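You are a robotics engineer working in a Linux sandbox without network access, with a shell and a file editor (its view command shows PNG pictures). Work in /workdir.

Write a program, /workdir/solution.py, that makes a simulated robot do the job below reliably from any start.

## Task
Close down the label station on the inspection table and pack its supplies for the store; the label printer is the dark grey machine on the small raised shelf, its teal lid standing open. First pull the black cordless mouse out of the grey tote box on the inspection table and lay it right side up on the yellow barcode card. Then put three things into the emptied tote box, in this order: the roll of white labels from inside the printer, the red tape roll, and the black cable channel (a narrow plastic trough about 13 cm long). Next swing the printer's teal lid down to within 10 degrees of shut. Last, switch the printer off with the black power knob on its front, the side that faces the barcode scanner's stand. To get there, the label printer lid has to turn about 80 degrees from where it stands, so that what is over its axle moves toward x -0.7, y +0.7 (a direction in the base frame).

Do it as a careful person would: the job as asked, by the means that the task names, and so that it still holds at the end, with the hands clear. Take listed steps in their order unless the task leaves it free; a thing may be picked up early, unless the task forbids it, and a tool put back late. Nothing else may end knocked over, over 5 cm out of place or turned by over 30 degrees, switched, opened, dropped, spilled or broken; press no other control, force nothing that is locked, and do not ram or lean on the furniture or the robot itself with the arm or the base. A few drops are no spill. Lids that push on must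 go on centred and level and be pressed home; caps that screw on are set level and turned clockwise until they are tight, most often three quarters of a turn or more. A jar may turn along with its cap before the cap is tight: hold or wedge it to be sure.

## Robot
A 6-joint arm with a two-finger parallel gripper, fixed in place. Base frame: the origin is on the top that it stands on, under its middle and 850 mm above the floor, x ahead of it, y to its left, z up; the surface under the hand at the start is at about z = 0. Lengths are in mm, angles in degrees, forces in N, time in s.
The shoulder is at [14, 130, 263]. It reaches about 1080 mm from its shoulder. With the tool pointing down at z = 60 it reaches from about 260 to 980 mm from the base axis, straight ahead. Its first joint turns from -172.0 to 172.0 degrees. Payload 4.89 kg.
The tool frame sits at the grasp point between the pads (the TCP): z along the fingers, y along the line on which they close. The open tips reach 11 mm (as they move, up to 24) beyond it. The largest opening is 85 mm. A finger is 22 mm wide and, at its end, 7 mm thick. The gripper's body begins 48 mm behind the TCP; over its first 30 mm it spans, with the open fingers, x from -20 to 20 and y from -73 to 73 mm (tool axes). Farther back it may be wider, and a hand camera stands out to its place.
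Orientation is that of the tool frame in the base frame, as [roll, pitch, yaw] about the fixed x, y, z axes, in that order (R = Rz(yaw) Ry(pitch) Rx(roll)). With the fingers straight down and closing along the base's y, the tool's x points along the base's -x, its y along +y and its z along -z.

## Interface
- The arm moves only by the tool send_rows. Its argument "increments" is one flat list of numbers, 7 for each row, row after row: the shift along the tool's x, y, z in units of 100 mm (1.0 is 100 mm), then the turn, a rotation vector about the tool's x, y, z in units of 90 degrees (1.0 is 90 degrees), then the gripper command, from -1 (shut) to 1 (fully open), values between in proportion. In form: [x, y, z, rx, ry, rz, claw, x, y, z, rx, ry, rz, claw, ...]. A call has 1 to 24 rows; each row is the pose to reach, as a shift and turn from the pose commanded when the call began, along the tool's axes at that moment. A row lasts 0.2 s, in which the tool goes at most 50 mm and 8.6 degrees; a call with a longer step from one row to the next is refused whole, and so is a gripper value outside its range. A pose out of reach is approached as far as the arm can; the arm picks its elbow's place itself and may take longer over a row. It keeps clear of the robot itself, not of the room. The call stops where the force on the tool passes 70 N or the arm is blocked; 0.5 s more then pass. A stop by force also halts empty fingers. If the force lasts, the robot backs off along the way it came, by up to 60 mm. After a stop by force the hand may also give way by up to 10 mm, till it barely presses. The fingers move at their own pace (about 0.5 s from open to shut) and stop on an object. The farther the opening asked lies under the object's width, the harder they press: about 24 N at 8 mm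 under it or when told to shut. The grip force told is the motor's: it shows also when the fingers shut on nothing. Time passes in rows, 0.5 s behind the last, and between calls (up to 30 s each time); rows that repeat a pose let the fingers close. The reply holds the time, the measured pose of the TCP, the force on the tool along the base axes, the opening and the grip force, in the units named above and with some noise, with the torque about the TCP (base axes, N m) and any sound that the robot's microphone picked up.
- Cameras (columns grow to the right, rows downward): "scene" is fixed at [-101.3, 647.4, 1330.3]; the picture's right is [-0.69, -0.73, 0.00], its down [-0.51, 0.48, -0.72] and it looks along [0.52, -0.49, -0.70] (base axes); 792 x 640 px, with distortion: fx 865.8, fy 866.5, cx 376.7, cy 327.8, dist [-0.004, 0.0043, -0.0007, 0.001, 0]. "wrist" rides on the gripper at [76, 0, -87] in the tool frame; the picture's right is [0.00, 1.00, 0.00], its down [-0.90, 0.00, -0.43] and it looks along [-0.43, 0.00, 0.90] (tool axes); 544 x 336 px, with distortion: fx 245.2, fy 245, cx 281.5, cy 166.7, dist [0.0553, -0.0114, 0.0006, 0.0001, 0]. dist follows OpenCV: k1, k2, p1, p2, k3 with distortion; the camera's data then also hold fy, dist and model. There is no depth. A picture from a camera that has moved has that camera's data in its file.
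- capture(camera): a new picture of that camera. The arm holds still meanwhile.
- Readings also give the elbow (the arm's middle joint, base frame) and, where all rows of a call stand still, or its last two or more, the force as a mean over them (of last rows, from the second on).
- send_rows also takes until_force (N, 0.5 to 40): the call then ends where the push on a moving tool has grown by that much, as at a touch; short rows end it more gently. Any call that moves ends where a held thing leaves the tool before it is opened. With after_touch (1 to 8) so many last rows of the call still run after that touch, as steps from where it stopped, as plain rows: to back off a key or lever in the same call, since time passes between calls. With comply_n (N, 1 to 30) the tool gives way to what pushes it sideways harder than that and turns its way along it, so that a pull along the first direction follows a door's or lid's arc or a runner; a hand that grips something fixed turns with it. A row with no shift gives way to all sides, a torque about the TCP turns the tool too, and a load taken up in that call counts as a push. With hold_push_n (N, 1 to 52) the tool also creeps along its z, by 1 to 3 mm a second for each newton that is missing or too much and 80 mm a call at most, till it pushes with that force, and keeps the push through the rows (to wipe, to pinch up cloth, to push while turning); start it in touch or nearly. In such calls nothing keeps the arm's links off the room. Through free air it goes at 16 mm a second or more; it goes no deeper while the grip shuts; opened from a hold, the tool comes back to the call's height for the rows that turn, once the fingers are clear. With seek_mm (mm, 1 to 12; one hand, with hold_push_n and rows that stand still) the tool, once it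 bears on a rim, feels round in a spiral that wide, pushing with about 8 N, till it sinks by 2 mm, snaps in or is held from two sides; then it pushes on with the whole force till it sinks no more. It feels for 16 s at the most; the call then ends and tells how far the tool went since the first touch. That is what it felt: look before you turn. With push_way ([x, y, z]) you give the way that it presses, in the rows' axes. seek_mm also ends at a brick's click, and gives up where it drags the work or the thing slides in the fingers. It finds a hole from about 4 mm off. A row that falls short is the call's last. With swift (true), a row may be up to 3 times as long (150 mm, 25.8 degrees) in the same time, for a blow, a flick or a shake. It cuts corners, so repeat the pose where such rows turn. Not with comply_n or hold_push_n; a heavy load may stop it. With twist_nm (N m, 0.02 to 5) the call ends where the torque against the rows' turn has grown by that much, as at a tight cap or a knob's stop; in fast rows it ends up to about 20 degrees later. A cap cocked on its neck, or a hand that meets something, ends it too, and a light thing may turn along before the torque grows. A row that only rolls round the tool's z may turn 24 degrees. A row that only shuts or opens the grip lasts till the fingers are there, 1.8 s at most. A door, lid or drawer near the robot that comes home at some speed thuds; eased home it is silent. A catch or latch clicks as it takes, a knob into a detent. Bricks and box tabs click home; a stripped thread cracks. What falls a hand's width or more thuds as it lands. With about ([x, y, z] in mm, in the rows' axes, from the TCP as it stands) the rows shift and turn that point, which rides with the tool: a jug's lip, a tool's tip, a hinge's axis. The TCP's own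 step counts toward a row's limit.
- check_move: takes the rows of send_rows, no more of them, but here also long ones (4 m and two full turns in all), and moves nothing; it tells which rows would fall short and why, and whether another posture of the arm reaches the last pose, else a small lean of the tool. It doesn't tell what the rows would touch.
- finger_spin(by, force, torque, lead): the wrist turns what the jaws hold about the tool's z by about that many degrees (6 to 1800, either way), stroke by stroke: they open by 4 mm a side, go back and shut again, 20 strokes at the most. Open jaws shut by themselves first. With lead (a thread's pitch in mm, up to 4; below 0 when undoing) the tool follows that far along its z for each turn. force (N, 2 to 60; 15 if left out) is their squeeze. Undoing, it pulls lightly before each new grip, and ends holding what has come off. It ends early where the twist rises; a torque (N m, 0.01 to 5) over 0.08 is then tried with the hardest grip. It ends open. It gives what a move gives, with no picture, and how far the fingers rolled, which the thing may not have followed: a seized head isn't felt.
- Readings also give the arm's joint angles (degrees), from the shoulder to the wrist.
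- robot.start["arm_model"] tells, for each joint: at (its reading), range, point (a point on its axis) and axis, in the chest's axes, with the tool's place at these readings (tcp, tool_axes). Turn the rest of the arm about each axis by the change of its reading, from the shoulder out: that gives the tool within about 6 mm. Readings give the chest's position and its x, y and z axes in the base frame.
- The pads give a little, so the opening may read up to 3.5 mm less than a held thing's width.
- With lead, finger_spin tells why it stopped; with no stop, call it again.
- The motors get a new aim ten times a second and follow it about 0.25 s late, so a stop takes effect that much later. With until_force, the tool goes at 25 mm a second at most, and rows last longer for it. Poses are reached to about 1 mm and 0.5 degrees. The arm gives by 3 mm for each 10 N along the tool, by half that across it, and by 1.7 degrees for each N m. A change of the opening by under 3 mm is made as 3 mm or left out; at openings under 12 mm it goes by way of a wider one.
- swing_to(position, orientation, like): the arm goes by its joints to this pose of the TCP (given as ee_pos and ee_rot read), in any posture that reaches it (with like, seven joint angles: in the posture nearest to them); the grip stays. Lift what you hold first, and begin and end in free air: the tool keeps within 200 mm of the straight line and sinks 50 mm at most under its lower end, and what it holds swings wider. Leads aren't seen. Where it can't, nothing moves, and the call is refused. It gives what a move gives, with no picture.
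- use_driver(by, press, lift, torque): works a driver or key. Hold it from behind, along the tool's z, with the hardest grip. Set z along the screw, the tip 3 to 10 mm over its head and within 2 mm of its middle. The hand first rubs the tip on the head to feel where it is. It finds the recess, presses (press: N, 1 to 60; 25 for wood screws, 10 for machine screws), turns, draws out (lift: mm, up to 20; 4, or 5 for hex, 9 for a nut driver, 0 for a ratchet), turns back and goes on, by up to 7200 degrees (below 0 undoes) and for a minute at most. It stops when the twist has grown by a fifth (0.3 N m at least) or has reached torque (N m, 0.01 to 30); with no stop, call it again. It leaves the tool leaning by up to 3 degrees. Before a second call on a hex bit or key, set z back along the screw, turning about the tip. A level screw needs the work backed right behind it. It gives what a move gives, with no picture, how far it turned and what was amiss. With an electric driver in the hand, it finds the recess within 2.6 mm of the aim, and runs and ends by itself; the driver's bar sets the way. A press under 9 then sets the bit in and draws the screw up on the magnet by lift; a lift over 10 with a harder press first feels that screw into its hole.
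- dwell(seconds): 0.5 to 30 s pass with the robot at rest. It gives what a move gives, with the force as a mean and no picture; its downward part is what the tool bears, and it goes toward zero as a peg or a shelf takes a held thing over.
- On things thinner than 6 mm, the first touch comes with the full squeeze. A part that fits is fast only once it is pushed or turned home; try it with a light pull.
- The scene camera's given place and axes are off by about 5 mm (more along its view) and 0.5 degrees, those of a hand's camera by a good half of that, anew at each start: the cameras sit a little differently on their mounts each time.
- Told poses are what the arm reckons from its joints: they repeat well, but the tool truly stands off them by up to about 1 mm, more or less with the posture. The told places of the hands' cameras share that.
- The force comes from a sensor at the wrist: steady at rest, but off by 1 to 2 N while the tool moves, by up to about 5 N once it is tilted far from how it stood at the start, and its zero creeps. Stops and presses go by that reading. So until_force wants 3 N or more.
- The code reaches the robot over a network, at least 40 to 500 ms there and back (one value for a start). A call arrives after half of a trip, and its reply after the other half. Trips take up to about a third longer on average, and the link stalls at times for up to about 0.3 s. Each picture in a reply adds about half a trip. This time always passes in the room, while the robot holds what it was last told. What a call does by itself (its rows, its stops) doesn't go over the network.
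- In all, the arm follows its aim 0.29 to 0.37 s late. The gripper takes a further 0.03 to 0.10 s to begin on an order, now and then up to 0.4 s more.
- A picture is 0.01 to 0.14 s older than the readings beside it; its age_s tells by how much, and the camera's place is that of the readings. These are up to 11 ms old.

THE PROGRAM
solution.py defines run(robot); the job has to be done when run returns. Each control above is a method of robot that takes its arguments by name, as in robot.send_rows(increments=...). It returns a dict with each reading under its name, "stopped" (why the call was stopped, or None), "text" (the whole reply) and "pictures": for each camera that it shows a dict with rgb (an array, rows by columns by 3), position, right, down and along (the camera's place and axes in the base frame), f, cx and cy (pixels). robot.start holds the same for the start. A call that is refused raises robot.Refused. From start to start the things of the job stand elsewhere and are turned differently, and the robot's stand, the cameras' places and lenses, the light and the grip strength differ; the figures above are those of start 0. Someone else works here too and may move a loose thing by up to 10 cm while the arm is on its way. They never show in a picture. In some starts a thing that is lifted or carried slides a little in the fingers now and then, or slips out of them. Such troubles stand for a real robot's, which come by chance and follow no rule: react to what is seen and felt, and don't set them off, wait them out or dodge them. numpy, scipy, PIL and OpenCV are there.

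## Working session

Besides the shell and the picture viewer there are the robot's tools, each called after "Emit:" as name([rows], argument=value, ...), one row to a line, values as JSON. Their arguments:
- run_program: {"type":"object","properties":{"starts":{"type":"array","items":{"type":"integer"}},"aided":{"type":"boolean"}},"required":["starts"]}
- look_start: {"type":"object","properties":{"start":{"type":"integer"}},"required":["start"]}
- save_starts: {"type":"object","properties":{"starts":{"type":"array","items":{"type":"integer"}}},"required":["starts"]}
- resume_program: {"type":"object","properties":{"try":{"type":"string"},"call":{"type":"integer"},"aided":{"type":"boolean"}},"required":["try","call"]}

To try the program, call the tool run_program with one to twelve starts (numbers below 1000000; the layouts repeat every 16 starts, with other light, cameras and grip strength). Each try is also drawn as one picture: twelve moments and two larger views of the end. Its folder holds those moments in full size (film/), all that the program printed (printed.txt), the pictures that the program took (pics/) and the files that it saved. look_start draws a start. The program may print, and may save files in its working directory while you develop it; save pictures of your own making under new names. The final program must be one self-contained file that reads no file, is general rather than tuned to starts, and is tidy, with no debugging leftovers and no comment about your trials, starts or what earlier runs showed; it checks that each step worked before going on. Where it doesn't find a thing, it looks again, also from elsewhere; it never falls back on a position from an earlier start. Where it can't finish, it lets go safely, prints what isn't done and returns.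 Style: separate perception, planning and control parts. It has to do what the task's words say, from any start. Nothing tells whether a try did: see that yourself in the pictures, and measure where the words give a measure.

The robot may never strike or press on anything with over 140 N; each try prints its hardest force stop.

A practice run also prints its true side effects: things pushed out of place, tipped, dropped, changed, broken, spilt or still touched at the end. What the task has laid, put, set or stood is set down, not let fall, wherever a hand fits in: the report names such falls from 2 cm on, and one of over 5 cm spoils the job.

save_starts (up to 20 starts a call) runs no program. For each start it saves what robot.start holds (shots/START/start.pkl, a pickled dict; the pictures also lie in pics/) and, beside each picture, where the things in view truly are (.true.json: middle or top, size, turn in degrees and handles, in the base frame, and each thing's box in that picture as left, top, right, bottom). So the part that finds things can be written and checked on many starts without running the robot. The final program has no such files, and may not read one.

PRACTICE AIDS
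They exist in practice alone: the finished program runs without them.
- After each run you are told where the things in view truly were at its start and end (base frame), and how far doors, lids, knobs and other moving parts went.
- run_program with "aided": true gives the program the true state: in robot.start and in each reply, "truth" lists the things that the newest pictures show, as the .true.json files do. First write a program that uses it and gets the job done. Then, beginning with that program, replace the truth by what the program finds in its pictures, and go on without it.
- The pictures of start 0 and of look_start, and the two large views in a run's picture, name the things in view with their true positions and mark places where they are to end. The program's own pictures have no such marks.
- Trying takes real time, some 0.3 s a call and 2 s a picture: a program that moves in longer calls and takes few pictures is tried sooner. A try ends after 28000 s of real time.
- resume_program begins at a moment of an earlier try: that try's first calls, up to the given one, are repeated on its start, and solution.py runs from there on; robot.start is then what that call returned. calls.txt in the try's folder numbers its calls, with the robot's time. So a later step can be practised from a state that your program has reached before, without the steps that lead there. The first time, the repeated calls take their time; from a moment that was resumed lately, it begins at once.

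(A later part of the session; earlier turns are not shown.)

```bash
cd /workdir && cat parts/f_task.py
```

```text
# ======================================================================================
# Control: the job
# ======================================================================================

class Thing:
    """A loose thing: its usual shapes, those it may have after a fall, and what is known of where it is."""

    def __init__(self, name, usual_shapes, fallen_shapes=()):
        self.name, self.shape = name, usual_shapes[0]
        self.usual_shapes, self.all_shapes = usual_shapes, [*usual_shapes, *fallen_shapes]
        self.pose = self.hint = None
        self.has_fallen = False

    @property
    def position(self):
        return self.pose[:3, 3]

    @property
    def likely_shapes(self):
        return self.all_shapes if self.has_fallen else self.usual_shapes

    def take_hint(self):
        hint, self.hint = self.hint, None
        return hint


class Station:
    """What is known of the station, and the robot's ways of moving about in it and looking at it."""

    def __init__(self, robot):
        self.arm = Arm(robot)
        self.printer, self.lid = None, LID_OPEN
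        self.panel_pictures = []
        self.tote = Thing("tote box", [TOTE])
        self.card = Thing("barcode card", [CARD])
        self.mouse = Thing("mouse", [MOUSE, MOUSE_ON_BACK])
        self.roll = Thing("label roll", [ROLL], FALLEN_ROLL)
        self.tape = Thing("red tape roll", [TAPE], FALLEN_TAPE)
        self.channel = Thing("cable channel", [CHANNEL], FALLEN_CHANNEL)
        self.held = self.grip = None

    # ---- what is in the way

    def resting_things(self):
        return [thing for thing in (self.mouse, self.roll, self.tape, self.channel) if thing.pose is not None]

    def blocks(self, without=None):
        blocks = station_blocks(self.printer) + lid_blocks(self.printer, self.lid)
        if self.tote.pose is not None and without is not self.tote:
            blocks += tote_blocks(self.tote.pose)
        others = [thing for thing in self.resting_things() if thing is not without]
        return blocks + [shape_block(thing.shape, thing.pose) for thing in others]

    def load_blocks(self, tool):
        return [shape_block(self.held.shape, tool @ inverse(self.grip.tool), 6)] if self.held else []

    def screens(self, without=None):
        return self.blocks(without) + [ROBOT_MAST, ROBOT_STAND] + self.load_blocks(self.arm.tool)

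    def planner(self):
        load = load_balls(self.held.shape, self.grip) if self.held else NO_LOAD
        return Planner(self.arm.kin, self.blocks(), self.arm.gap, load)

    def in_tote(self, point):
        return self.tote.pose is not None and np.all(np.abs(place(inverse(self.tote.pose), point)[:2]) < TOTE_INSIDE)

    def shelf_for(self, thing):
        """The pose of the tape if it lies flat in the tote, so that the thing could rest on it; or None."""
        tape = self.tape
        usable = thing is self.channel and tape.pose is not None and tape.shape is TAPE and self.in_tote(tape.position)
        return tape.pose if usable else None

    def level_at(self, point):
        return upright(point * (1, 1, 0), yaw_of(self.printer))

    # ---- moving

    def check_load(self):
        if self.held and self.arm.gap < self.held.shape.width / 2:
            thing, self.held = self.held, None
            thing.hint, thing.has_fallen = self.level_at(self.arm.tool[:3, 3]), True
            self.arm.set_opening(release_opening(thing.shape))
            raise Slipped(thing.name)

    def move(self, poses, *steps, **guards):
        arrived = self.arm.follow(poses, *steps, **guards)
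        self.check_load()
        return arrived

    def travel(self, goal):
        """Takes the tool to a pose by a free way; False if there is none."""
        for _ in range(3):
            route = self.planner().route(self.arm.joints, self.arm.kin.solve(goal)[0])
            if route is None:
                return False
            arrived = self.arm.follow_joints(route, 0.6 if self.held else 0.9)
            self.check_load()
            if arrived:
                return True
        raise Failure("the arm keeps being stopped on its way")

    # ---- taking pictures

    def look(self, eyes, points, without=None, margin=15, unlike=()):
        """A picture of the points from the best of the places, turned unlike the given pictures; or None."""
        camera = self.arm.hand_camera().screened(self.load_blocks(np.eye(4)))
        sides = (-32, 0, 32) if self.held else (0,)
        views = ranked_views(self.planner(), camera, self.blocks(without), eyes, points, self.arm.joints, margin, sides)
        views.sort(key=lambda tool: any(tool[:3, 1] @ picture.pose[:3, 0] > 0.4 for picture in unlike))
        return self.arm.picture("wrist") if any(self.travel(tool) for tool in views[:6]) else None

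    def look_down(self, thing, where, distance):
        return self.look(eyes_over(where[:3, 3], distance), outline_points(thing.shape, where), thing)

    # ---- the printer

    def find_printer(self):
        picture = self.arm.first_picture("scene")
        home = self.arm.joints
        for swing in (-25, 20, -50, None):
            printer, sureness = find_printer(picture)
            if sureness < 0.5:
                printer, sureness = find_printer(self.arm.picture("wrist"))
            if sureness >= 0.5:
                self.printer = printer
                return
            if swing is not None:
                aside = home + (swing, -10, -5, 0, 0, 0)
                self.arm.follow(self.arm.kin.forward(np.linspace(self.arm.joints, aside, 12)), until_force=15)
                picture = self.arm.picture("scene")
        raise NotFound("the printer was not found")

    def measure_printer(self):
        """Fits the printer's place, and the hand camera's on its mount, to its panel seen from several sides."""
        for eye, margin in PANEL_EYES:
            points = place(self.printer, PANEL.thinned(16).point)
            picture = self.look(eyes_near(self.printer, eye), points, margin=margin, unlike=self.panel_pictures[-2:])
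            if picture and not self.panel_pictures:
                printer, sureness = find_printer(picture)
                self.printer = printer if sureness > 0.5 else self.printer
            if picture:
                self.refit_printer(picture)
            if len(self.panel_pictures) == 4:
                break
        if sum(support(match_edges(p, PANEL, "light", self.printer, 4)) > 0.7 for p in self.panel_pictures) < 2:
            raise Failure("the printer's panel could not be measured")

    def refit_printer(self, picture):
        self.panel_pictures.append(picture.screened([]))
        spread = (2.5, 0.3) if len(self.panel_pictures) > 1 else None
        self.printer, change = adjust(self.panel_pictures, PANEL, "light", self.printer, (12, 8, 5, 3, 2, 2), spread)
        self.arm.mount_error = self.arm.mount_error @ change

    # ---- the loose things

    def sightings(self, picture, thing, near=None):
        """Where a picture shows a thing, all over the table or near a point, the likeliest first."""
        area = (self.printer @ pose(TABLE_MIDDLE), TABLE_HALF) if near is None else (self.level_at(near), (170, 170))
        guesses = [] if thing.pose is None else [thing.pose]
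        picture.screened(self.screens(thing))
        found = [self.seated(picture, thing, s)
                 for shape in thing.likely_shapes for s in search(picture, shape.look, *area, guesses)]
        return sorted(found, key=likelihood, reverse=True)

    def seated(self, picture, thing, s):
        """A sighting in the tote is fitted anew at the height of its floor, or of the tape if it lies over that."""
        if thing is self.tote or not self.in_tote(s.pose[:3, 3]):
            return s
        shelf = self.shelf_for(thing)
        on_shelf = shelf is not None and np.linalg.norm(shelf[:2, 3] - s.pose[:2, 3]) < 32
        rise = TOTE_FLOOR + on_shelf * TAPE.size[2] - s.pose[2, 3]
        toward_eye = (picture.eye - s.pose[:3, 3]) / (picture.eye[2] - s.pose[2, 3])
        return sighting(picture, s.look, shifted(s.pose, rise * toward_eye), (4, 2))

    def notice(self, picture, thing, near=None):
        """Notes a thing's place if the picture shows it beyond doubt, or else as a hint if it may be there."""
        found = self.sightings(picture, thing, near)
        for s in found:
            if is_sure(s, picture, 0.45 if self.held and thing is self.tote else 0.65):
                before = yaw_of(self.printer if thing.pose is None else thing.pose)
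                turned = wrap(yaw_of(s.pose) - before, s.look.period) if s.look.period else 0
                thing.pose, thing.hint = upright(s.pose[:3, 3], before + turned), None
                thing.shape = next(shape for shape in thing.all_shapes if shape.look is s.look)
                return True
        if found and found[0].quality > found[0].look.sure - 0.1 and found[0].share > 0.2:
            thing.hint = found[0].pose
        return False

    def locate(self, thing):
        """Looks for a thing where it was, where the scene camera suggests, and then all over the table."""
        looked = []
        for where in self.places_to_look(thing):
            while where is not None and all(np.linalg.norm(where[:2, 3] - spot[:2]) > 40 for spot in looked):
                looked.append(where[:3, 3])
                picture = self.look_down(thing, where, 420 if thing is self.tote else 330)
                if picture and self.notice(picture, thing):
                    for other in (self.card, self.tape, self.channel):
                        if other.pose is None and other is not self.held:
                            self.notice(picture, other)
                    return picture
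                where = thing.take_hint()
        raise NotFound(f"the {thing.name} was not found")

    def places_to_look(self, thing):
        yield thing.pose
        yield thing.take_hint()
        for s in self.sightings(self.arm.picture("scene"), thing)[:2]:
            if s.quality > s.look.sure - 0.2 and s.share > 0.3:
                yield s.pose
        for spot in SURVEY_SPOTS:
            yield self.printer @ pose(spot)

    def locate_tote(self):
        """Measures the tote anew, and what is in it."""
        before, contents = self.tote.pose, [thing for thing in self.resting_things() if self.in_tote(thing.position)]
        picture = self.locate(self.tote)
        for thing in contents:
            if separation(before, self.tote.pose)[0] > 8:
                thing.pose = self.tote.pose @ inverse(before) @ thing.pose
        for thing in contents:
            self.notice(picture, thing, self.tote.position)
        return picture

    def locate_with_holder(self, thing):
        picture = self.locate(thing)
        if self.in_tote(thing.position):
            self.locate_tote()
        return picture

    def still_there(self, picture, thing):
        """False if the picture speaks against a thing being where it was seen."""
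        s = sighting(picture.screened(self.screens(thing)), thing.shape.look, thing.pose, (5, 3))
        distance, angle = separation(s.pose, thing.pose)
        return s.share < 0.15 or (s.quality > 0.44 and distance < 7 and angle < 5)

    def clutter(self, picture, thing):
        """What lies on the table round a thing, other than itself."""
        if self.in_tote(thing.position):
            return NO_CLUTTER
        points = find_clutter(picture.screened(self.screens(thing)), thing.position)
        own = [shape_block(thing.shape, thing.pose, 4)]
        return points[distance_to_blocks(picture.eye, unit(points - picture.eye), own) == np.inf]


class Handling:
    """Picks things up and sets them down."""

    ATTEMPTS = 8
    AWKWARD, NO_LANDING = 22.0, 500.0
    LONGEST_SLIDE = 35.0

    def __init__(self, station):
        self.station, self.arm = station, station.arm

    def bring(self, thing, target, places, is_placed):
        """Moves a thing onto or into a target, and looks that it is there."""
        station, trouble = self.station, "it kept being lost"
        in_printer = thing is station.roll
        for attempt in range(self.ATTEMPTS):
            try:
                if in_printer:
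                    in_printer = self.take_roll_from_printer()
                else:
                    self.fetch(thing, places, missed_before=attempt in (3, 5))
                if station.held:
                    in_printer = False
                    if self.deliver(target, places) and is_placed():
                        return
            except Slipped:
                continue
            except NoRoom as lack:
                trouble = lack
                if not in_printer and is_placed():
                    return
        raise Failure(f"the {thing.name} could not be brought to the {target.name} ({trouble})")

    # ---- picking up

    def fetch(self, thing, places, missed_before):
        """Takes a thing where it was last seen, or else looks for it. One that lies awkwardly is slid clear first."""
        station = self.station
        if thing.pose is not None and self.pick(thing, places, insist=False):
            return
        picture = station.locate_with_holder(thing)
        for _ in range(2):
            plan = self.plan_pick(thing, places, NO_CLUTTER)
            is_easy = plan and not plan.awkward and not missed_before
            if is_easy or not self.slide_out(thing, station.clutter(picture, thing)):
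                break
            picture, missed_before = station.locate_with_holder(thing), False
        self.pick(thing, places, insist=True)

    def pick(self, thing, places, insist):
        """Takes a thing from where it rests; False if it was not there, lies awkwardly or the grip missed."""
        station = self.station
        self.arm.set_opening(opening_for(thing.shape))
        plan = self.plan_pick(thing, places, NO_CLUTTER)
        if plan and plan.awkward and not insist:
            return False
        for _ in range(4):
            if not plan or not station.travel(plan.landing.hover):
                break
            picture, before = self.arm.picture("wrist"), thing.position
            if not station.still_there(picture, station.tote):
                station.locate_tote()
                return False
            if not (station.notice(picture, thing, before) or insist) or np.linalg.norm(thing.position - before) > 25:
                return False
            self.arm.set_opening(opening_for(thing.shape))
            plan = self.plan_pick(thing, places, station.clutter(picture, thing))
            if plan and np.all(np.less(separation(self.arm.tool, plan.landing.hover), (15, 8))):
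                break
        if plan and station.travel(plan.landing.hover):
            return self.take(thing, plan.grip, plan.landing)
        if insist:
            raise NoRoom("the hand has no room to take it")
        return False

    def plan_pick(self, thing, places, clutter):
        """The grip that is best both for taking the thing and for setting it down, or None."""
< truncated lines 321-340 >
        station = self.station
        if station.move([landing.tool], 6, until_force=8) and self.close_on(thing, grip):
            station.move([shifted(landing.tool, 4 * EZ), partway(landing.tool, landing.hover, 0.25)], 5)
            station.move([landing.hover], 15)
            return True
        self.arm.set_opening(opening_for(thing.shape))
        station.move([landing.hover], 10)
        return False

    def close_on(self, thing, grip):
        self.arm.set_opening(0)
        if not thing.shape.width - 7 < self.arm.gap < thing.shape.size[1] + 6:
            return False
        self.station.held, self.station.grip, thing.pose = thing, grip, None
        return True

    def slide_out(self, thing, clutter):
        """Draws a thing to a freer place with the shut finger tips; False if that can't be done."""
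        station, shape = self.station, thing.shape
        if shape.dip is None:
            return False
        planner = Planner(self.arm.kin, station.blocks(thing), 0, landing_floor=0)
        tools, costs = touches(shape)
        down = -(shape.dip + 6) * EZ
        shifts = freer_places(planner.blocks + [ROBOT_STAND], shape, thing.pose, clutter)
        self.arm.set_opening(0)
        for landing in islice(landings(planner, thing.pose @ tools, costs, NO_CLUTTER, self.arm.joints, 100), 60):
            for shift in shifts:
                way = [shifted(landing.tool, step) for step in (0, down, down + shift, shift)]
                way.append(shifted(landing.hover, shift))
                if planner.path_clearance(polyline(way, 10), landing=True) > 3 and station.travel(landing.hover):
                    self.draw(thing, landing, down, shift)
                    return True
        return False

    def draw(self, thing, landing, down, shift):
        station = self.station
        if station.move([landing.tool], 6, until_force=8):
            station.move([shifted(landing.tool, down - 10 * EZ)], 2, until_force=4)
            station.move([shifted(self.arm.tool, shift)], 6, hold_push_n=5, push_way=(-self.arm.tool[2, :3]).tolist())
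            drawn = (self.arm.tool[:3, 3] - landing.tool[:3, 3]) * (1, 1, 0)
            thing.pose = shifted(thing.pose, drawn)
            station.move([shifted(landing.tool, drawn), shifted(landing.hover, drawn)], 10)
        else:
            station.move([landing.hover], 10)

    def take_roll_from_printer(self):
        """Reaches in for the roll and comes out again, with it if the grip held; False if it is not in there."""
        station = self.station
        self.arm.set_opening(opening_for(ROLL))
        way = list(station_poses(station.printer, WAY_TO_WINDOW))
        if not station.travel(way[0]):
            raise Failure("there is no free way to the printer")
        try:
            if not station.move(way[1:], 12, 4, until_force=15):
                raise Failure("the way into the printer is blocked")
            roll = find_roll_in_printer(self.arm.picture("wrist"), station.printer)
            if roll is not None:
                descent = way_to_roll(self.arm.kin, station.blocks(), station.printer, roll)
                if descent is None:
                    raise NoRoom("the hand has no room to take it")
                way += descent
                if not (station.move(descent, 8, 3, until_force=10) and self.close_on(station.roll, grips(ROLL)[0])):
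                    self.arm.set_opening(opening_for(ROLL))
        finally:
            self.retrace(way)
        station.roll.has_fallen |= roll is None
        return roll is not None

    def retrace(self, way):
        """Goes back to the start of a way from wherever on it the tool is, even if the load is lost meanwhile."""
        way = [way[0]] + polyline(way, 10, 3)
        for _ in range(3):
            if self.arm.follow(way[nearest(way, self.arm.tool)::-1], 12, 4):
                break
        self.station.check_load()

    # ---- setting down

    def deliver(self, target, places):
        """Sets the load down on its target; or else aside, to be taken with a better grip."""
        station = self.station
        for attempt in range(3):
            clutter = station.clutter(station.locate(target), target) if target is station.card else NO_CLUTTER
            if attempt and target is station.tote:
                station.locate_tote()
            if self.set_down(places(), clutter, target):
                return True
        self.put_aside()
        return False

    def landings_for(self, thing, grip, places, clutter):
        shape, (poses, costs) = thing.shape, places
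        planner = Planner(self.arm.kin, self.station.blocks(thing), release_opening(shape), load_balls(shape, grip))
        return landings(planner, poses @ grip.tool, costs, clutter, self.arm.joints)

    def set_down(self, places, clutter, target=None):
        """Lowers the load till it rests, and lets go; False if there is no room or the target has moved."""
        station, thing = self.station, self.station.held
        choices = [g for g in grips(thing.shape) if abs(g.tilt) <= 20] if is_wheel(thing.shape) else [station.grip]
        options = [(landing, g) for g in choices for landing in islice(self.landings_for(thing, g, places, clutter), 3)]
        options.sort(key=lambda option: option[0].cost + option[1].cost)
        landing, grip = next((option for option in options if station.travel(option[0].hover)), (None, None))
        if landing is None or (target and not station.still_there(self.arm.picture("wrist"), target)):
            return False
        if station.move([shifted(landing.tool, 14 * EZ)], 6, until_force=8):
            station.move([shifted(landing.tool, -28 * EZ)], 2, until_force=5)
        if self.arm.tool[2, 3] - landing.tool[2, 3] > self.LONGEST_SLIDE:
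            station.move([landing.hover], 10)
            return False
        station.held, thing.pose = None, levelled(landing.tool @ inverse(grip.tool))
        self.arm.set_opening(max(release_opening(thing.shape), min(self.arm.gap + 10, 85)))
        station.move([shifted(self.arm.tool, 12 * EZ), partway(landing.tool, landing.hover, 0.4)], 6)
        station.move([landing.hover], 20)
        return True

    def put_aside(self):
        """Sets whatever is held down on the table nearby."""
        station = self.station
        for spot in SURVEY_SPOTS[:3]:
            middle = place(station.printer, spot)
            picture = station.look_down(station.card, station.level_at(middle), 330)
            clutter = find_clutter(picture.screened(station.screens()), middle, 200) if picture else NO_CLUTTER
            if self.set_down(places_on_table(middle), clutter):
                return
        raise Failure(f"there is no room to set the {station.held.name} down")


class Job:
    """The steps of closing down the label station."""

    def __init__(self, robot):
        self.station = Station(robot)
        self.handling = Handling(self.station)
        self.arm = self.station.arm

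    def steps(self):
        """The roll and the tape go to the ends of the tote, to leave room for the channel between them."""
        station = self.station
        return [("find the things", self.survey),
                ("lay the mouse on the card", self.lay_mouse_on_card),
                ("put the label roll into the tote", lambda: self.pack(station.roll, 92)),
                ("put the red tape into the tote", lambda: self.pack(station.tape, -85)),
                ("put the cable channel into the tote", lambda: self.pack(station.channel, -5)),
                ("shut the printer's lid", self.shut_lid),
                ("switch the printer off", self.switch_off)]

    def survey(self):
        station = self.station
        station.find_printer()
        scene = self.arm.first_picture("scene")
        for thing in (station.tote, station.card, station.tape, station.channel):
            station.notice(scene, thing)
        station.measure_printer()
        station.notice(station.locate(station.tote), station.mouse, station.tote.position)
        station.locate(station.card)

    # ---- the mouse and the supplies

    def lay_mouse_on_card(self):
        """A mouse that lies on its back is tipped over first, and then taken again."""
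        station, mouse, card = self.station, self.station.mouse, self.station.card

        def places():
            if mouse.shape is MOUSE:
                return places_on_card(card.pose)
            return places_to_turn_over(Planner(self.arm.kin, station.blocks(mouse), opening_for(MOUSE)), card.pose)

        self.handling.bring(mouse, card, places, self.mouse_is_on_card)

    def mouse_is_on_card(self):
        mouse, card = self.station.mouse, self.station.card
        was_upright = mouse.shape is MOUSE
        picture = self.station.locate(mouse)
        is_over_card = np.all(np.abs(place(inverse(card.pose), mouse.position)[:2]) < (35, 25))
        return was_upright and mouse.shape is MOUSE and is_over_card and stray_yellow(picture, card.pose) < 400

    def pack(self, thing, along):
        station, tote = self.station, self.station.tote

        def places():
            return places_in_tote(tote.pose, thing.shape, along, station.shelf_for(thing))

        before = station.locate_tote(), tote.pose, self.arm.tool
        try:
            self.handling.bring(thing, tote, places, lambda: self.is_packed(thing))
        except NotFound:
            if not self.lies_jumbled_in_tote(thing, *before):
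                raise

    def is_packed(self, thing):
        station = self.station
        if not station.notice(station.locate(station.tote), thing, station.tote.position):
            station.locate(thing)
        return station.in_tote(thing.position)

    def lies_jumbled_in_tote(self, thing, old_picture, old_tote, old_tool):
        """Whether a thing that fits none of its looks has come into the tote since a picture was taken."""
        station, tote = self.station, self.station.tote
        station.locate_tote()
        if station.held or not station.travel(tote.pose @ inverse(old_tote) @ old_tool):
            return False
        pictures = old_picture.screened([]), self.arm.picture("wrist")
        middle = find_newcomer(pictures, (old_tote, tote.pose), thing.all_shapes[0].look)
        if middle is not None:
            thing.pose = station.level_at(middle)
        return middle is not None

    # ---- the lid

    def shut_lid(self):
        for _ in range(6):
            angle = self.measure_lid()
            if angle <= 6:
                return
            if angle > LID_PULLED + 12:
                self.pull_lid(angle)
            else:
                self.push_lid(angle)
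        raise Failure("the lid did not shut")

    def measure_lid(self):
        station = self.station
        points = place(station.printer @ lid_frame(station.lid), [(x, 145, z) for x in (0, 151) for z in (0, -105)])
        for eye in LID_EYES:
            picture = station.look(eyes_near(station.printer, eye), points)
            angle, sureness = find_lid_angle(picture, station.printer) if picture else (None, 0)
            if sureness > 0.4:
                station.lid = angle
                return angle
        raise NotFound("the lid was not seen")

    def pull_lid(self, angle):
        """Swings the lid most of the way down by its handle, which lies loosely between the fingers."""
        station = self.station
        angles, way = way_of_handle(self.arm.kin, station.printer, angle)
        self.arm.set_opening(HANDLE_OPENING)
        if not station.travel(backed(way[0], 60)):
            raise Failure("there is no free way to the lid's handle")
        if station.move(way[:1], 6, until_force=8):
            self.arm.set_opening(20)
            station.move(way, 10, 3, until_force=25)
            station.lid = angles[nearest(way, self.arm.tool)]
            self.arm.set_opening(32)
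        station.move([backed(self.arm.tool, 60)], 10)

    def push_lid(self, angle):
        """Eases the lid home with the finger tips on its top."""
        station = self.station
        angles, way = way_of_push(self.arm.kin, station.printer, angle)
        self.arm.set_opening(0)
        if not station.travel(shifted(way[0], 25 * EZ)):
            raise Failure("there is no free way to the top of the lid")
        station.move(way, 6, until_force=15)
        station.lid = max(0, angles[nearest(way, self.arm.tool)])
        station.move([shifted(self.arm.tool, 60 * EZ)], 10)

    # ---- the power knob

    def switch_off(self):
        angle = KNOB_ON
        for _ in range(3):
            self.turn_knob(angle)
            angle, lit = self.read_panel()
            if not lit and angle < KNOB_OFF + 20:
                return
        raise Failure("the printer did not switch off")

    def turn_knob(self, angle):
        station = self.station
        self.arm.set_opening(KNOB_OPENING)
        way = way_of_knob(self.arm.kin, station.blocks(), station.printer, angle)
        if not station.travel(backed(station.printer @ way[0], 60)):
            raise Failure("there is no free way to the power knob")
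        station.refit_printer(self.arm.picture("wrist"))
        way = list(station.printer @ way)
        if station.move(way[:1], 4, until_force=6):
            self.arm.set_opening(0)
            if 3 < self.arm.gap < 14:
                station.move(way, 10, 4.5, until_force=25)
            self.arm.set_opening(25)
        station.move([backed(self.arm.tool, 60)], 8)

    def read_panel(self):
        """The knob's angle, and whether the lamp is lit."""
        station, printer = self.station, self.station.printer
        points = place(printer, [KNOB + (-20, 30, 0), KNOB + (-20, -30, 0), LAMP + (-10, 0, 0)])
        for eye in KNOB_EYES:
            picture = station.look(eyes_near(printer, eye, 0.1), points)
            if picture:
                (angle, sureness), lit = find_knob_angle(picture, printer), lamp_is_lit(picture, printer)
                if sureness > 0.15 and lit is not None:
                    return angle, lit
        raise NotFound("the power knob was not seen")

    def withdraw(self):
        """Lets go of anything held and takes the hand well clear."""
        station = self.station
        if station.held:
            self.handling.put_aside()
        if station.tote.pose is not None:
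            station.look_down(station.tote, station.tote.pose, 450)


def run(robot):
    job = Job(robot)
    steps = job.steps()
    try:
        while steps:
            steps[0][1]()
            steps.pop(0)
        print("The label station is closed down.")
    except (Failure, robot.Refused) as trouble:
        print(f"Stopped, as {trouble}. Not done: {'; '.join(name for name, _ in steps)}.")
    try:
        job.withdraw()
    except (Failure, Slipped, robot.Refused) as trouble:
        print(f"The hand could not be withdrawn: {trouble}.")
```

```bash
cd /workdir && sed -n 312,345p parts/f_task.py; cat tools/seg.sh; cat tools/brief.sh; cat /tmp/t.py; cat /tmp/x.py; cat tools/devlog.py
```

```text
                break
        if plan and station.travel(plan.landing.hover):
            return self.take(thing, plan.grip, plan.landing)
        if insist:
            raise NoRoom("the hand has no room to take it")
        return False

    def plan_pick(self, thing, places, clutter):
        """The grip that is best both for taking the thing and for setting it down, or None."""
        shape, goals = thing.shape, places()
        options = [(k, grip, lean) for k, grip in enumerate(grips(shape)) for lean in (0, 4, -4, 8, -8)]
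        planner = Planner(self.arm.kin, self.station.blocks(thing), opening_for(shape))
        tools = thing.pose @ np.array([leant(shape, grip, lean) for _, grip, lean in options])
        costs = np.array([grip.cost + 0.025 * shape.width * abs(lean) for _, grip, lean in options])
        best, least, later = None, np.inf, {}
        for landing in landings(planner, tools, costs, clutter, self.arm.joints):
            if landing.cost + min([12, *later.values()]) > least + 3:
                break
            number, grip, _ = options[landing.index]
            kind = number if shape.look.period else grip.tilt
            if kind not in later:
                onward = next(self.landings_for(thing, grip, goals, NO_CLUTTER), None)
                later[kind] = onward.cost if onward else self.NO_LANDING
            if landing.cost + later[kind] < least:
                least = landing.cost + later[kind]
                best = Pick(grip, landing, landing.cost > self.AWKWARD or later[kind] == self.NO_LANDING)
        return best

    def take(self, thing, grip, landing):
        station = self.station
        if station.move([landing.tool], 6, until_force=8) and self.close_on(thing, grip):
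            station.move([shifted(landing.tool, 4 * EZ), partway(landing.tool, landing.hover, 0.25)], 5)
            station.move([landing.hover], 15)
            return True
#!/bin/bash
# usage: seg.sh run from to [width] : condensed log between two calls
awk -v a=$2 -v b=$3 '{n=substr($1,2)+0} n>=a&&n<=b' /workdir/runs/$1/log.txt | grep -v "picture\|clutter\|_send t=[0-9]* n=[0-9]*  ([^)]*) err=[0-2]\.[0-9] F=[^]]*] gap=[0-9.]*   0.0s" | sed "s/stopped in row/SR/; s/the force on the tool changed by as much as was asked; t/F/; s/_send //; s/until_force/uf/; s/F=\[[^]]*\]//; s/np.float64//g; s/ [0-9.]*s$//; s/,t0)/)/g; s/sightings //" | cut -c1-${4:-130}
#!/bin/bash
# usage: brief.sh runprefix : notable lines of each try's log
for d in /workdir/runs/$1*; do echo "== $(basename $d) $(grep -c _send $d/log.txt) sends"; grep -h "leant\|NO ROUTE\|slide_out\|plan_pick None\|Error\|set_down False\|still_there [a-z ]* False\|stopped" $d/log.txt | grep -v "until_force': 5}\|until_force': 4}" | sed "s/stopped in row/SR/; s/the force on the tool changed by as much as was asked; t/F/; s/_send //; s/until_force/uf/" | cut -c1-${2:-170} | head -${3:-8}; done
import sys,time;sys.path.insert(0,'/workdir/tools')
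from dry import *
rng=np.random.default_rng(int(sys.argv[1]))
for n in map(int,sys.argv[1:]):
    F=Fake(n);job=F.job=Job(F);st=job.station;st.printer=F.S;H=job.handling
    for t in (st.tote,st.card,st.tape,st.channel): t.pose=F.at[t.name]
    st.mouse.shape=MOUSE_ON_BACK;o=[]
    for where in (F.at['mouse'],F.S@upright((rng.uniform(-10,60),rng.uniform(-480,-280),0),rng.uniform(0,180))):
      for k in range(3):
        st.mouse.pose=where;t0=time.time();pl=lambda:places_to_turn_over(Planner(F.kin,st.blocks(st.mouse),82),st.card.pose);r=H.plan_pick(st.mouse,pl,NO_CLUTTER)
        l=r and next(H.landings_for(st.mouse,r.grip,pl(),NO_CLUTTER),None)
        o.append(f"t{r.grip.tilt} c{r.landing.cost:.0f}{'A'*int(r.awkward)}>"+(f"c{l.cost:.0f} t{np.degrees(np.arccos(-l.tool[2,2])):.0f}" if l else 'None')+f' {time.time()-t0:.0f}s' if r else 'None')
        if not l: break
        where=l.tool@inverse(r.grip.tool)
        if where[2,2]<.9: o.append('TIP ||');break
    print(n,' '.join(o),flush=True)


def _run(robot):
    job = Job(robot); st = job.station; H = job.handling; arm = st.arm; mouse = st.mouse
    job.survey()
    # turn the mouse onto its back on purpose, by treating it as upturned
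    fake = MOUSE._replace(offsets=(-32, 32), tip_height=6, margin=8)
    mouse.usual_shapes = mouse.all_shapes = [fake, MOUSE_ON_BACK]; mouse.shape = fake
    places = lambda: places_to_turn_over(Planner(arm.kin, st.blocks(mouse), 82), st.card.pose)
    def flipped():
        st.locate(mouse); return mouse.shape is MOUSE_ON_BACK
    H.bring(mouse, st.card, places, flipped)
    _log(f"[{_L['n']}] FLIPPED"); print("flipped")
    mouse.usual_shapes = mouse.all_shapes = [MOUSE, MOUSE_ON_BACK]
    job.lay_mouse_on_card(); print("laid")


# ---- development logging
import time as _time, traceback as _tb
_L = {"f": None, "n": 0}
def _log(*a):
    print(*a, file=_L["f"], flush=True)
def _fmt(T):
    st = _L.get("st")
    if T is None: return "None"
    if st is not None and st.printer is not None: T = inverse(st.printer) @ T
    return f"({T[0,3]:.1f},{T[1,3]:.1f},{T[2,3]:.1f}|{yaw_of(T):.0f},t{np.degrees(np.arccos(min(1,abs(T[2,2])))):.0f})"
def _wrap(cls, name, show):
    f = getattr(cls, name) if cls else globals()[name]
    def g(*a, **k):
        t0 = _time.process_time(); r = f(*a, **k)
        m = show(r, *a, **k)
        if m: _log(f"[{_L['n']}] {name} {m} {_time.process_time()-t0:.1f}s")
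        return r
    setattr(cls, name, g) if cls else globals().__setitem__(name, g)
def _send_show(r, s, poses, **g):
    _L["n"] += 1; d = s.reading
    return f"t={d['t']:.0f} n={len(poses)} {g or ''} {_fmt(s.tool)} err={separation(s.tool,poses[-1])[0]:.1f} F={d['contact_force']} gap={d['finger_gap']} {(d['stopped'] or '')[:75]} {[l[:70] for l in d['text'].splitlines() if 'heard' in l or 'leant' in l] or ''}"
def _pic_show(r, s, camera):
    _L["n"] += 1
    return camera + " eye " + _fmt(r.pose)
_wrap(Arm, "_send", _send_show); _wrap(Arm, "picture", _pic_show)
_wrap(Station, "sightings", lambda r, s, p, th, *a: th.name + " " + " ".join(f"{_fmt(x.pose)}{x.quality:.2f}/{x.share:.1f}{'' if x.look is th.all_shapes[0].look else '#%d' % [k.look is x.look for k in th.all_shapes].index(True)}" for x in r[:3]))
_wrap(Station, "still_there", lambda r, s, p, th: f"{th.name} {r} q={(lambda x: (round(x.quality,2), round(x.share,2), np.round(separation(x.pose,th.pose),1)))(sighting(p,th.shape.look,th.pose,(5,3)))}")
_wrap(Station, "refit_printer", lambda r, s, p: f"base {s.printer[:2,3].round(2).tolist()} {yaw_of(s.printer):.2f} mount {s.arm.mount_error[:3,3].round(1)} {Rotation.from_matrix(s.arm.mount_error[:3,:3]).as_rotvec(degrees=True).round(2)}")
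_wrap(Station, "clutter", lambda r, *a: f"{len(r)}")
_wrap(Station, "travel", lambda r, s, g: "" if r else "NO ROUTE " + _fmt(g))
_wrap(Handling, "plan_pick", lambda r, s, th, *a: f"{th.name} tilt {r[0].tilt} cost {r[1].cost:.1f} {_fmt(r[1].tool)} {r[2]}" if r else "None")
_wrap(Handling, "slide_out", lambda r, s, th, *a: f"{th.name} {r}")
_wrap(Handling, "set_down", lambda r, *a: f"{r}")
for _n in ("stray_yellow", "find_lid_angle", "find_knob_angle", "lamp_is_lit", "find_newcomer"): _wrap(None, _n, lambda r, *a: f"{r}")
_wrap(None, "find_printer", lambda r, *a: f"{_fmt(r[0])} {r[1]:.2f}")
_wrap(None, "search", lambda r, p, look, m, *a: "roll " + " ".join(f"{_fmt(x.pose)}{x.quality:.2f}/{x.share:.1f}" for x in r[:3]) if m[2,3] > 200 else "")
_wrap(None, "find_roll_in_printer", lambda r, *a: _fmt(r))
_check = Station.check_load
def _checked(s):
    try: _check(s)
    except Slipped as e: _log(f"[{_L['n']}] SLIP {e} at {_fmt(s.arm.tool)}"); print("slip", e); raise
Station.check_load = _checked
_wrap(None, "way_to_roll", lambda r, *a: f"{r and [_fmt(t) for t in r[4::5]]}")
_init = Station.__init__
def _i(s, robot): _L["st"] = s; _init(s, robot)
Station.__init__ = _i
_run = run
def run(robot):
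    _L["f"] = open("log.txt", "w"); t0 = _time.time()
    try: _run(robot)
    except Exception: _log(_tb.format_exc()); print(_tb.format_exc()[-1500:])
    print([l for l in _L["st"].arm.reading["text"].splitlines() if "hardest" in l], "calls", _L["n"], "wall", round(_time.time() - t0), "cpu", round(_time.process_time()))
```

```bash
cd /workdir && cat parts/c_kin.py parts/e_arm.py
```

```text
# ======================================================================================
# Planning: the arm's kinematics and shape, the room, and free paths
# ======================================================================================

class Kinematics:
    """Closed-form model of the six-joint arm, measured from the robot's own description."""

    def __init__(self, start):
        model = start["arm_model"]
        joints = [0, 1, 3, 4, 5, 6]
        chest = np.array(start["chest position"])
        points = np.array(model["point"])[joints] + chest
        self.limits = np.array(model["range"])[joints] + [4, -4]
        self.limits[2, 0], self.limits[4] = 14, (18, 157)
        self.origin = points[0]
        self.upper_side = np.linalg.norm(points[1] - points[0])
        side = (points[1] - points[0]) / self.upper_side
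        self.fore_side, self.wrist_side = (points[[2, 4]] - points[0]) @ side
        flat = points - np.outer((points - points[0]) @ side, side)
        self.upper, self.fore = np.linalg.norm(np.diff(flat[1:4], axis=0), axis=1)
        along, tcp = -np.array(model["axis"][5]), np.array(model["tcp"]) + chest
        self.offset = (tcp - points[4]) @ along
        self.hand = np.linalg.norm(tcp - points[4] - self.offset * along)

    def links(self, q):
        """For rows of joint angles: side axis, elbow, wrist, wrist axis, tool rotation and TCP."""
        q = np.radians(np.atleast_2d(q)).T[..., None]
        out = np.cos(q[0]) * EX + np.sin(q[0]) * EY
        side = np.cross(EZ, out)
        elbow = self.origin + self.upper * (np.sin(q[1]) * out + np.cos(q[1]) * EZ)
        wrist = elbow + self.fore * (np.sin(q[1] + q[2]) * out + np.cos(q[1] + q[2]) * EZ)
        pitch = q[1] + q[2] - q[3]
        axis = np.cos(pitch) * out - np.sin(pitch) * EZ
        z = -np.sin(q[4]) * (np.sin(pitch) * out + np.cos(pitch) * EZ) + np.cos(q[4]) * side
        x = -np.cos(q[5]) * axis - np.sin(q[5]) * np.cross(z, axis)
        tcp = wrist + self.wrist_side * side + self.offset * axis + self.hand * z
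        return side, elbow, wrist, axis, np.stack([x, np.cross(z, x), z], axis=-1), tcp

    def forward(self, q):
        *_, rotations, tcps = self.links(q)
        return [pose(p, r) for p, r in zip(tcps, rotations)]

    def solve(self, poses):
        """Joint angles for poses; a row of NaN where one is out of reach or the wrist is near its dead point."""
        t = np.asarray(poses).reshape(-1, 4, 4)
        x, z = t[:, :3, 0], t[:, :3, 2]
        centre = t[:, :3, 3] - self.hand * z - self.origin
        with np.errstate(invalid="ignore", divide="ignore"):
            q1 = np.arctan2(centre[:, 1], centre[:, 0]) - np.arcsin(self.wrist_side / np.hypot(*centre[:, :2].T))
            out = np.outer(np.cos(q1), EX) + np.outer(np.sin(q1), EY)
            q5 = np.arccos(np.sum(z * np.cross(EZ, out), axis=1))
            pitch = np.arctan2(-np.sum(z * out, axis=1), -z[:, 2])
            axis = np.cos(pitch)[:, None] * out - np.outer(np.sin(pitch), EZ)
            q6 = np.arctan2(-np.sum(x * np.cross(z, axis), axis=1), -np.sum(x * axis, axis=1))
            wrist = centre - self.offset * axis
            r, h = np.sum(wrist * out, axis=1), wrist[:, 2]
            q3 = np.arccos((r * r + h * h - self.upper ** 2 - self.fore ** 2) / (2 * self.upper * self.fore))
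            q2 = np.arctan2(r, h) - np.arctan2(self.fore * np.sin(q3), self.upper + self.fore * np.cos(q3))
        q = np.degrees(np.column_stack([q1, q2, q3, q2 + q3 - pitch, q5, q6]))
        q[~self.allowed(q)] = np.nan
        return q

    def allowed(self, q):
        return np.all((q >= self.limits[:, 0]) & (q <= self.limits[:, 1]), axis=1)

    def arm_balls(self, q):
        """Centres (postures x balls x 3) and radii of balls that cover the arm's links."""
        side, elbow, wrist, axis, rotation, tcp = self.links(q)
        balls = [(self.origin + s * (elbow - self.origin) + self.upper_side * side, 52)
                 for s in np.linspace(0.15, 0.9, 7)]
        balls += [(elbow + s * side, 68) for s in (10, 70, 130, 160)]
        balls += [(elbow + s * (wrist - elbow) + self.fore_side * side, 62) for s in np.linspace(0.15, 0.9, 8)]
        balls += [(wrist + s * side, radius) for s, radius in ((-20, 44), (5, 66), (30, 44), (60, 44), (90, 44))]
        balls += [(wrist + self.wrist_side * side + s * axis, 45) for s in (-22, 5, 35, 65)]
        balls += [(tcp - s * rotation[:, :, 2], 43) for s in (268, 245, 220, 195, 172)]
        return np.stack([b[0] for b in balls], axis=1), np.array([b[1] for b in balls], float)


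def tip_reach(gap):
    """How far the finger tips stand beyond the TCP at an opening."""
    return 11 + 13 * np.sqrt(max(0.0, 1 - gap / 85))


def body_balls(gap):
    """Balls (x, y, z, radius in the tool frame) that cover the gripper and its camera, up to the fingers."""
    balls = [(0, 0, -150, 41), (0, 0, -128, 41), (0, 0, -108, 40), (0, 0, -78, 27), (55, 0, -113, 11), (83, 0, -97, 21)]
    balls += [(-46, y, z, 13) for y in (-10, 10) for z in (-112, -97, -83)]
    half, tip = gap / 2, tip_reach(gap)
    for s in (-1, 1):
        balls += [(0, s * (half + 18), tip - 46, 15), (0, s * (0.5 * half + 8), -56, 21)]
        for x in (-5, 5):
            balls += [(x, s * (0.7 * half + 34), tip - 66, 13), (x, s * (0.35 * half + 49), -76, 14)]
    return np.array(balls, float)


def finger_balls(gap):
    half, tip = gap / 2, tip_reach(gap)
    return np.array([(x, s * (half + 3.5), tip - 4, 4.5) for s in (-1, 1) for x in (-7, 0, 7)]
                    + [(x, s * (half + 7), tip - back, 7.5) for s in (-1, 1) for x in (-4, 4) for back in (13, 23, 33)])


def moved_balls(t, balls):
    return np.c_[place(t, balls[:, :3]), balls[:, 3]]


def block(frame, low, high, rounding=0.0):
    """An obstacle: the pose of a box's middle, its half sizes and the radius of its edges."""
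    low, high = np.array(low, float), np.array(high, float)
    return frame @ pose((low + high) / 2), (high - low) / 2 - rounding, rounding


def block_distance(points, obstacle):
    frame, half, rounding = obstacle
    d = np.abs((points - frame[:3, 3]) @ frame[:3, :3]) - half
    return np.linalg.norm(np.maximum(d, 0), axis=-1) + np.minimum(d.max(axis=-1), 0) - rounding


def room_among(blocks, points):
    return np.min([block_distance(points, obstacle) for obstacle in blocks], axis=0)


ROBOT_MAST = block(np.eye(4), (-150, -215, 0), (-25, -105, 960))
ROBOT_STAND = block(np.eye(4), (-160, -212, 0), (155, 137, 105))
ROBOT_TRUNK = block(np.eye(4), (-15, -75, 0), (135, 75, 335))
NO_LOAD = np.zeros((0, 4))


class Planner:
    """Finds postures and paths that keep the arm, the hand and its load clear of a list of blocks."""

    TRAVEL_CLEARANCE, TRAVEL_FLOOR = 22.0, 60.0
    NO_POSTURE = -1000.0

    def __init__(self, kinematics, blocks, gap, load=NO_LOAD, landing_floor=20.0):
        self.kin, self.blocks, self.landing_floor = kinematics, blocks, landing_floor
        self.tips = np.vstack([finger_balls(gap), load])
        self.hand = np.vstack([body_balls(gap), self.tips])

    def clearance(self, q, landing=False):
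        """For rows of joint angles: the least distance to anything. Fingers that are landing may near the table."""
        q = np.atleast_2d(q)
        valid = self.kin.allowed(q)
        result = np.full(len(q), self.NO_POSTURE)
        if not valid.any():
            return result
        *_, rotation, tcp = self.kin.links(q[valid])
        arm, arm_radii = self.kin.arm_balls(q[valid])
        centres = np.concatenate([arm, tcp[:, None] + self.hand[:, :3] @ rotation.transpose(0, 2, 1)], axis=1)
        radii = np.r_[arm_radii, self.hand[:, 3]]
        heights = centres[..., 2] - radii
        heights = heights[:, :-len(self.tips)] - self.landing_floor if landing else heights - self.TRAVEL_FLOOR
        least = heights.min(axis=1)
        for obstacle, first in [(b, 0) for b in self.blocks] + [(ROBOT_MAST, 0), (ROBOT_STAND, 7), (ROBOT_TRUNK, 17)]:
            least = np.minimum(least, (block_distance(centres[:, first:], obstacle) - radii[first:]).min(axis=1))
        for links, first, allowance in ((slice(0, 7), 19, 0), (slice(11, 19), 36, 25)):
            apart = np.linalg.norm(centres[:, links, None] - centres[:, None, first:], axis=3)
            least = np.minimum(least, (apart - radii[links, None] - radii[first:]).min(axis=(1, 2)) + allowance)
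        result[valid] = least
        return result

    def path_clearance(self, poses, landing=False):
        """The least clearance along consecutive tool poses."""
        q = self.kin.solve(poses)
        if np.isnan(q).any() or (len(q) > 1 and np.abs(np.diff(q, axis=0)).max() > 45):
            return self.NO_POSTURE
        return self.clearance(q, landing).min()

    @staticmethod
    def between(a, b, step=1.5):
        n = int(np.abs((b - a) * [1, 1, 0.8, 0.5, 0.5, 0.3]).max() / step) + 2
        return np.linspace(a, b, n)

    def route(self, start, goal):
        """Joint angles along a free way from start to goal, or None."""
        ends = np.array([start, goal])
        slack = np.minimum(self.clearance(ends) - 1, self.TRAVEL_CLEARANCE)
        if slack[1] < -5:
            return None

        def free(a, b):
            q = self.between(a, b)
            away = np.abs((q[:, None] - ends) * [1, 1, 0.8, 0.5, 0.5, 0.3]).max(axis=2)
            needed = np.minimum(slack + 1.5 * np.maximum(away - 3, 0), self.TRAVEL_CLEARANCE).min(axis=1)
            return np.all(self.clearance(q) >= needed)

        corners = self._corners(start, goal, free)
        if corners is None:
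            return None
        return np.concatenate([self.between(a, b, 0.5)[1:] for a, b in zip(corners, corners[1:])])

    def _corners(self, start, goal, free):
        if free(start, goal):
            return [start, goal]
        a, b = self.kin.forward([start, goal])
        for back, rise in ((0, 60), (60, 30), (0, 130), (120, 60), (0, 220)):
            qa, qb = self.kin.solve([shifted(backed(t, back), rise * EZ) for t in (a, b)])
            for way in ([start, qa, goal], [start, qb, goal], [start, qa, qb, goal]):
                if not np.isnan(way).any() and all(free(p, q) for p, q in zip(way, way[1:])):
                    return way
        way = self._search(start, goal, free)
        if way is not None:
            for _ in range(3):
                way = self._shortened([q for p, r in zip(way, way[1:]) for q in (p, (p + r) / 2)] + [goal], free)
        return way

    def _search(self, start, goal, free):
        """Two random trees grow toward each other in joint space."""
        random = np.random.default_rng(0)
        trees = [([start], [-1]), ([goal], [-1])]
        spread = np.array([30, 35, 35, 45, 35, 45])
        low = np.maximum(np.minimum(start, goal) - spread, self.kin.limits[:, 0])
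        high = np.minimum(np.maximum(start, goal) + spread, self.kin.limits[:, 1])

        def extend(tree, target, stride):
            nodes, parents = tree
            parent = int(np.argmin(np.linalg.norm(np.array(nodes) - target, axis=1)))
            step = target - nodes[parent]
            new = nodes[parent] + step * min(1, stride / max(np.linalg.norm(step), 1e-6))
            if not free(nodes[parent], new):
                return False
            nodes.append(new)
            parents.append(parent)
            return True

        def branch(tree):
            (nodes, parents), way, k = tree, [], len(tree[0]) - 1
            while k >= 0:
                way.append(nodes[k])
                k = parents[k]
            return way

        for k in range(2500):
            this, other = trees[k % 2], trees[1 - k % 2]
            if extend(this, random.uniform(low, high), random.uniform(8, 35)):
                if extend(other, this[0][-1], np.inf):
                    return branch(trees[0])[::-1] + branch(trees[1])[1:]
        return None

    @staticmethod
    def _shortened(way, free):
        short, k = [way[0]], 0
        while k < len(way) - 1:
            k = next((j for j in range(len(way) - 1, k + 1, -1) if free(way[k], way[j])), k + 1)
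            short.append(way[k])
        return short


def joint_distance(q, reference):
    return np.nan_to_num(np.abs(q - reference) @ [1, 1, 1, 0.5, 0.5, 0.4])


# ======================================================================================
# Control: rows, travel, the fingers and the cameras
# ======================================================================================

class Failure(Exception):
    """A step can't be finished."""


class NotFound(Failure):
    """A thing is not seen, wherever the robot looks."""


class NoRoom(Failure):
    """A thing can't be taken where it is believed to be."""


class Slipped(Exception):
    """The held thing has left the fingers."""


class Arm:
    """Sends tool poses to the robot, takes its pictures and keeps its last reading."""

    ROWS_PER_CALL = 24
    LONGEST_ROW = (45.0, 8.0)

    def __init__(self, robot):
        self.robot, self.reading = robot, robot.start
        self.kin = Kinematics(robot.start)
        self.opening = float(min(self.gap, 85))
        self.lens = robot.start["pictures"]["wrist"]
        self.told_mount = inverse(self.tool) @ Camera.told_pose(self.lens)
        self.mount_error = np.eye(4)

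    @property
    def tool(self):
        rotation = Rotation.from_euler("xyz", self.reading["ee_rot"], degrees=True)
        return pose(self.reading["ee_pos"], rotation.as_matrix())

    @property
    def joints(self):
        return np.delete(self.reading["joint angles"], 2)

    @property
    def gap(self):
        return self.reading["finger_gap"]

    def _send(self, poses, **guards):
        here, rows = inverse(self.tool), []
        for step in (here @ t for t in poses):
            twist = Rotation.from_matrix(step[:3, :3]).as_rotvec(degrees=True)
            rows += [*step[:3, 3] / 100, *twist / 90, self.opening / 42.5 - 1]
        self.reading = self.robot.send_rows(increments=[float(value) for value in rows], **guards)
        return not self.reading["stopped"]

    def follow(self, poses, step=25.0, step_turn=5.0, **guards):
        """Moves through the poses in rows of at most step and step_turn; False if the robot stopped on the way."""
        rows = polyline([self.tool, *poses], step, step_turn) + [poses[-1]]
        while rows:
            rows = line(self.tool, rows[0], *self.LONGEST_ROW) + rows[1:]
            if not self._send(rows[:self.ROWS_PER_CALL], **guards):
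                return False
            rows = rows[self.ROWS_PER_CALL:]
        return True

    def follow_joints(self, route, pace):
        """Moves along closely spaced joint angles, at a share of the longest rows."""
        step, step_turn = pace * np.array(self.LONGEST_ROW)
        poses, kept = self.kin.forward(route), [self.tool]
        for this, following in zip(poses, poses[1:]):
            distance, angle = separation(kept[-1], following)
            if distance > step or angle > step_turn:
                kept.append(this)
        return self.follow(kept[1:] + [poses[-1]] * 2, *self.LONGEST_ROW)

    def set_opening(self, opening):
        if opening != self.opening:
            self.opening = float(opening)
            self._send([self.tool] * 3)

    def hand_camera(self):
        """The hand's camera in the tool's frame."""
        return Camera(self.lens, self.told_mount @ self.mount_error, self._hand_balls())

    def first_picture(self, camera):
        return self._developed(camera, self.robot.start["pictures"][camera])

    def picture(self, camera):
        return self._developed(camera, self.robot.capture(camera=camera)["pictures"][camera])

    def _developed(self, camera, data):
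        balls = moved_balls(self.tool, self._hand_balls())
        if camera == "wrist":
            return Picture(data, Camera.told_pose(data) @ self.mount_error, balls)
        centres, radii = self.kin.arm_balls(self.joints)
        return Picture(data, Camera.told_pose(data), np.vstack([balls, np.c_[centres[0], radii]]))

    def _hand_balls(self):
        return np.vstack([body_balls(self.gap), finger_balls(self.gap)])
```

```bash
cd /workdir && ls runs | tail -8; tools/seg.sh 023_start117 40 72 170
```

```text
021_start114
022_start115
022_start116
022_start119
023_start112
023_start117
023_start120
023_start123
[43] barcode card (-161.0,-641.1,0.0|10)1.00/1.0 (-161.0,-641.1,0.0|10)1.00/1.0 (-159.6,-627.1,0.0|167)0.62/1.0
[43] red tape roll 
[43] cable channel (217.9,-464.7,0.0|38)0.50/0.9 (-52.4,-688.9,0.0|35)0.27/1.0 (-114.0,-736.2,0.0|43)0.27/0.7
[45] still_there barcode card True q=(1.0, (0.2), array([0.4, 0.3]))
[46] t=197 n=22 {'uf': 8} (-148.3,-667.9,39.5|-65,t10) err=0.6  gap=60.0  
[47] t=200 n=22 {'uf': 5} (-148.0,-668.4,26.4|-65,t10) err=28.7  gap=60.0 SR 9: Fh 
[50] set_down True
[52] mouse (-161.4,-639.6,-0.0|115)1.00/1.0 (-161.4,-639.6,0.0|115)1.00/1.0 (-166.8,-628.0,0.0|115)0.33/1.0
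[52] red tape roll 
[52] cable channel (-286.6,-893.1,0.0|52)0.24/0.8 (-277.4,-882.4,0.0|51)0.20/0.9 (-214.7,-816.0,0.0|48)0.16/1.0
[53] plan_pick mouse tilt -32 cost 14.1 (-145.4,-673.3,27.1|-65,t32) False
[55] still_there tote box False q=(0.4, (0.65), array([4.7, 0.4]))
[57] tote box (-260.3,-284.3,0.0|-0)0.95/1.0 (-260.3,-284.3,0.0|-0)0.95/1.0 (-249.3,-280.1,0.0|177)0.77/0.9
[57] red tape roll 
[57] cable channel (38.7,-622.1,0.0|22)0.47/0.6 (-412.1,-280.2,0.0|90)0.85/0.3 (3.0,-647.2,0.0|35)0.39/0.4
[59] mouse (-161.2,-640.1,-0.0|115)1.00/1.0 (-161.2,-640.1,0.0|115)1.00/1.0 (-167.8,-626.0,0.0|115)0.28/1.0
[59] red tape roll 
[59] cable channel (-125.5,-746.8,0.0|42)0.33/1.0 (-215.9,-814.9,0.0|43)0.20/1.0 (-95.5,-719.3,0.0|42)0.14/1.0
[59] plan_pick mouse tilt -32 cost 14.1 (-145.2,-673.9,27.1|-65,t32) False
[59] plan_pick mouse tilt -32 cost 14.1 (-145.2,-673.9,27.1|-65,t32) False
[61] still_there tote box False q=(0.38, (0.67), array([5.3, 0.3]))
[63] tote box (-260.3,-285.6,0.0|179)0.95/0.9 (-260.4,-284.2,0.0|-0)0.94/1.0 (-260.4,-284.2,0.0|-0)0.94/1.0
[63] red tape roll 
[63] cable channel (37.6,-622.4,0.0|22)0.42/0.6 (6.9,-643.9,0.0|35)0.31/0.5 (-14.9,-659.3,0.0|35)0.33/0.4
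[63] plan_pick mouse tilt -32 cost 14.9 (-145.2,-673.9,27.1|-65,t32) False
[65] still_there tote box False q=(0.42, (0.66), array([5.4, 0.2]))
[67] tote box (-260.4,-284.3,0.0|-0)0.92/0.9 (-260.4,-284.3,0.0|-0)0.92/0.9 (-258.5,-279.0,0.0|3)0.83/0.9
[67] red tape roll (151.7,-172.8,0.0|-30)1.00/0.7 (151.7,-172.8,0.0|3)1.00/0.7 (151.7,-172.9,0.0|-2)1.00/0.6
[67] cable channel (-411.7,-260.5,0.0|89)0.94/0.4 (-407.9,-309.3,0.0|99)0.88/0.4 (-109.2,-245.4,0.0|91)0.80/0.3
[69] mouse (-161.3,-639.8,-0.0|115)1.00/1.0 (-161.3,-639.8,0.0|115)1.00/1.0 (-168.2,-625.1,0.0|115)0.33/1.0
[69] red tape roll 
[69] cable channel (-379.7,-581.5,0.0|106)0.69/0.3 (-97.7,-724.2,0.0|48)0.22/1.0 (-222.1,-823.4,0.0|47)0.18/0.9
[69] plan_pick mouse tilt -32 cost 14.1 (-145.3,-673.5,27.1|-65,t32) False
[69] plan_pick mouse tilt -32 cost 14.1 (-145.3,-673.5,27.1|-65,t32) False
[71] still_there tote box False q=(0.38, (0.67), array([4.5, 0.2]))
```

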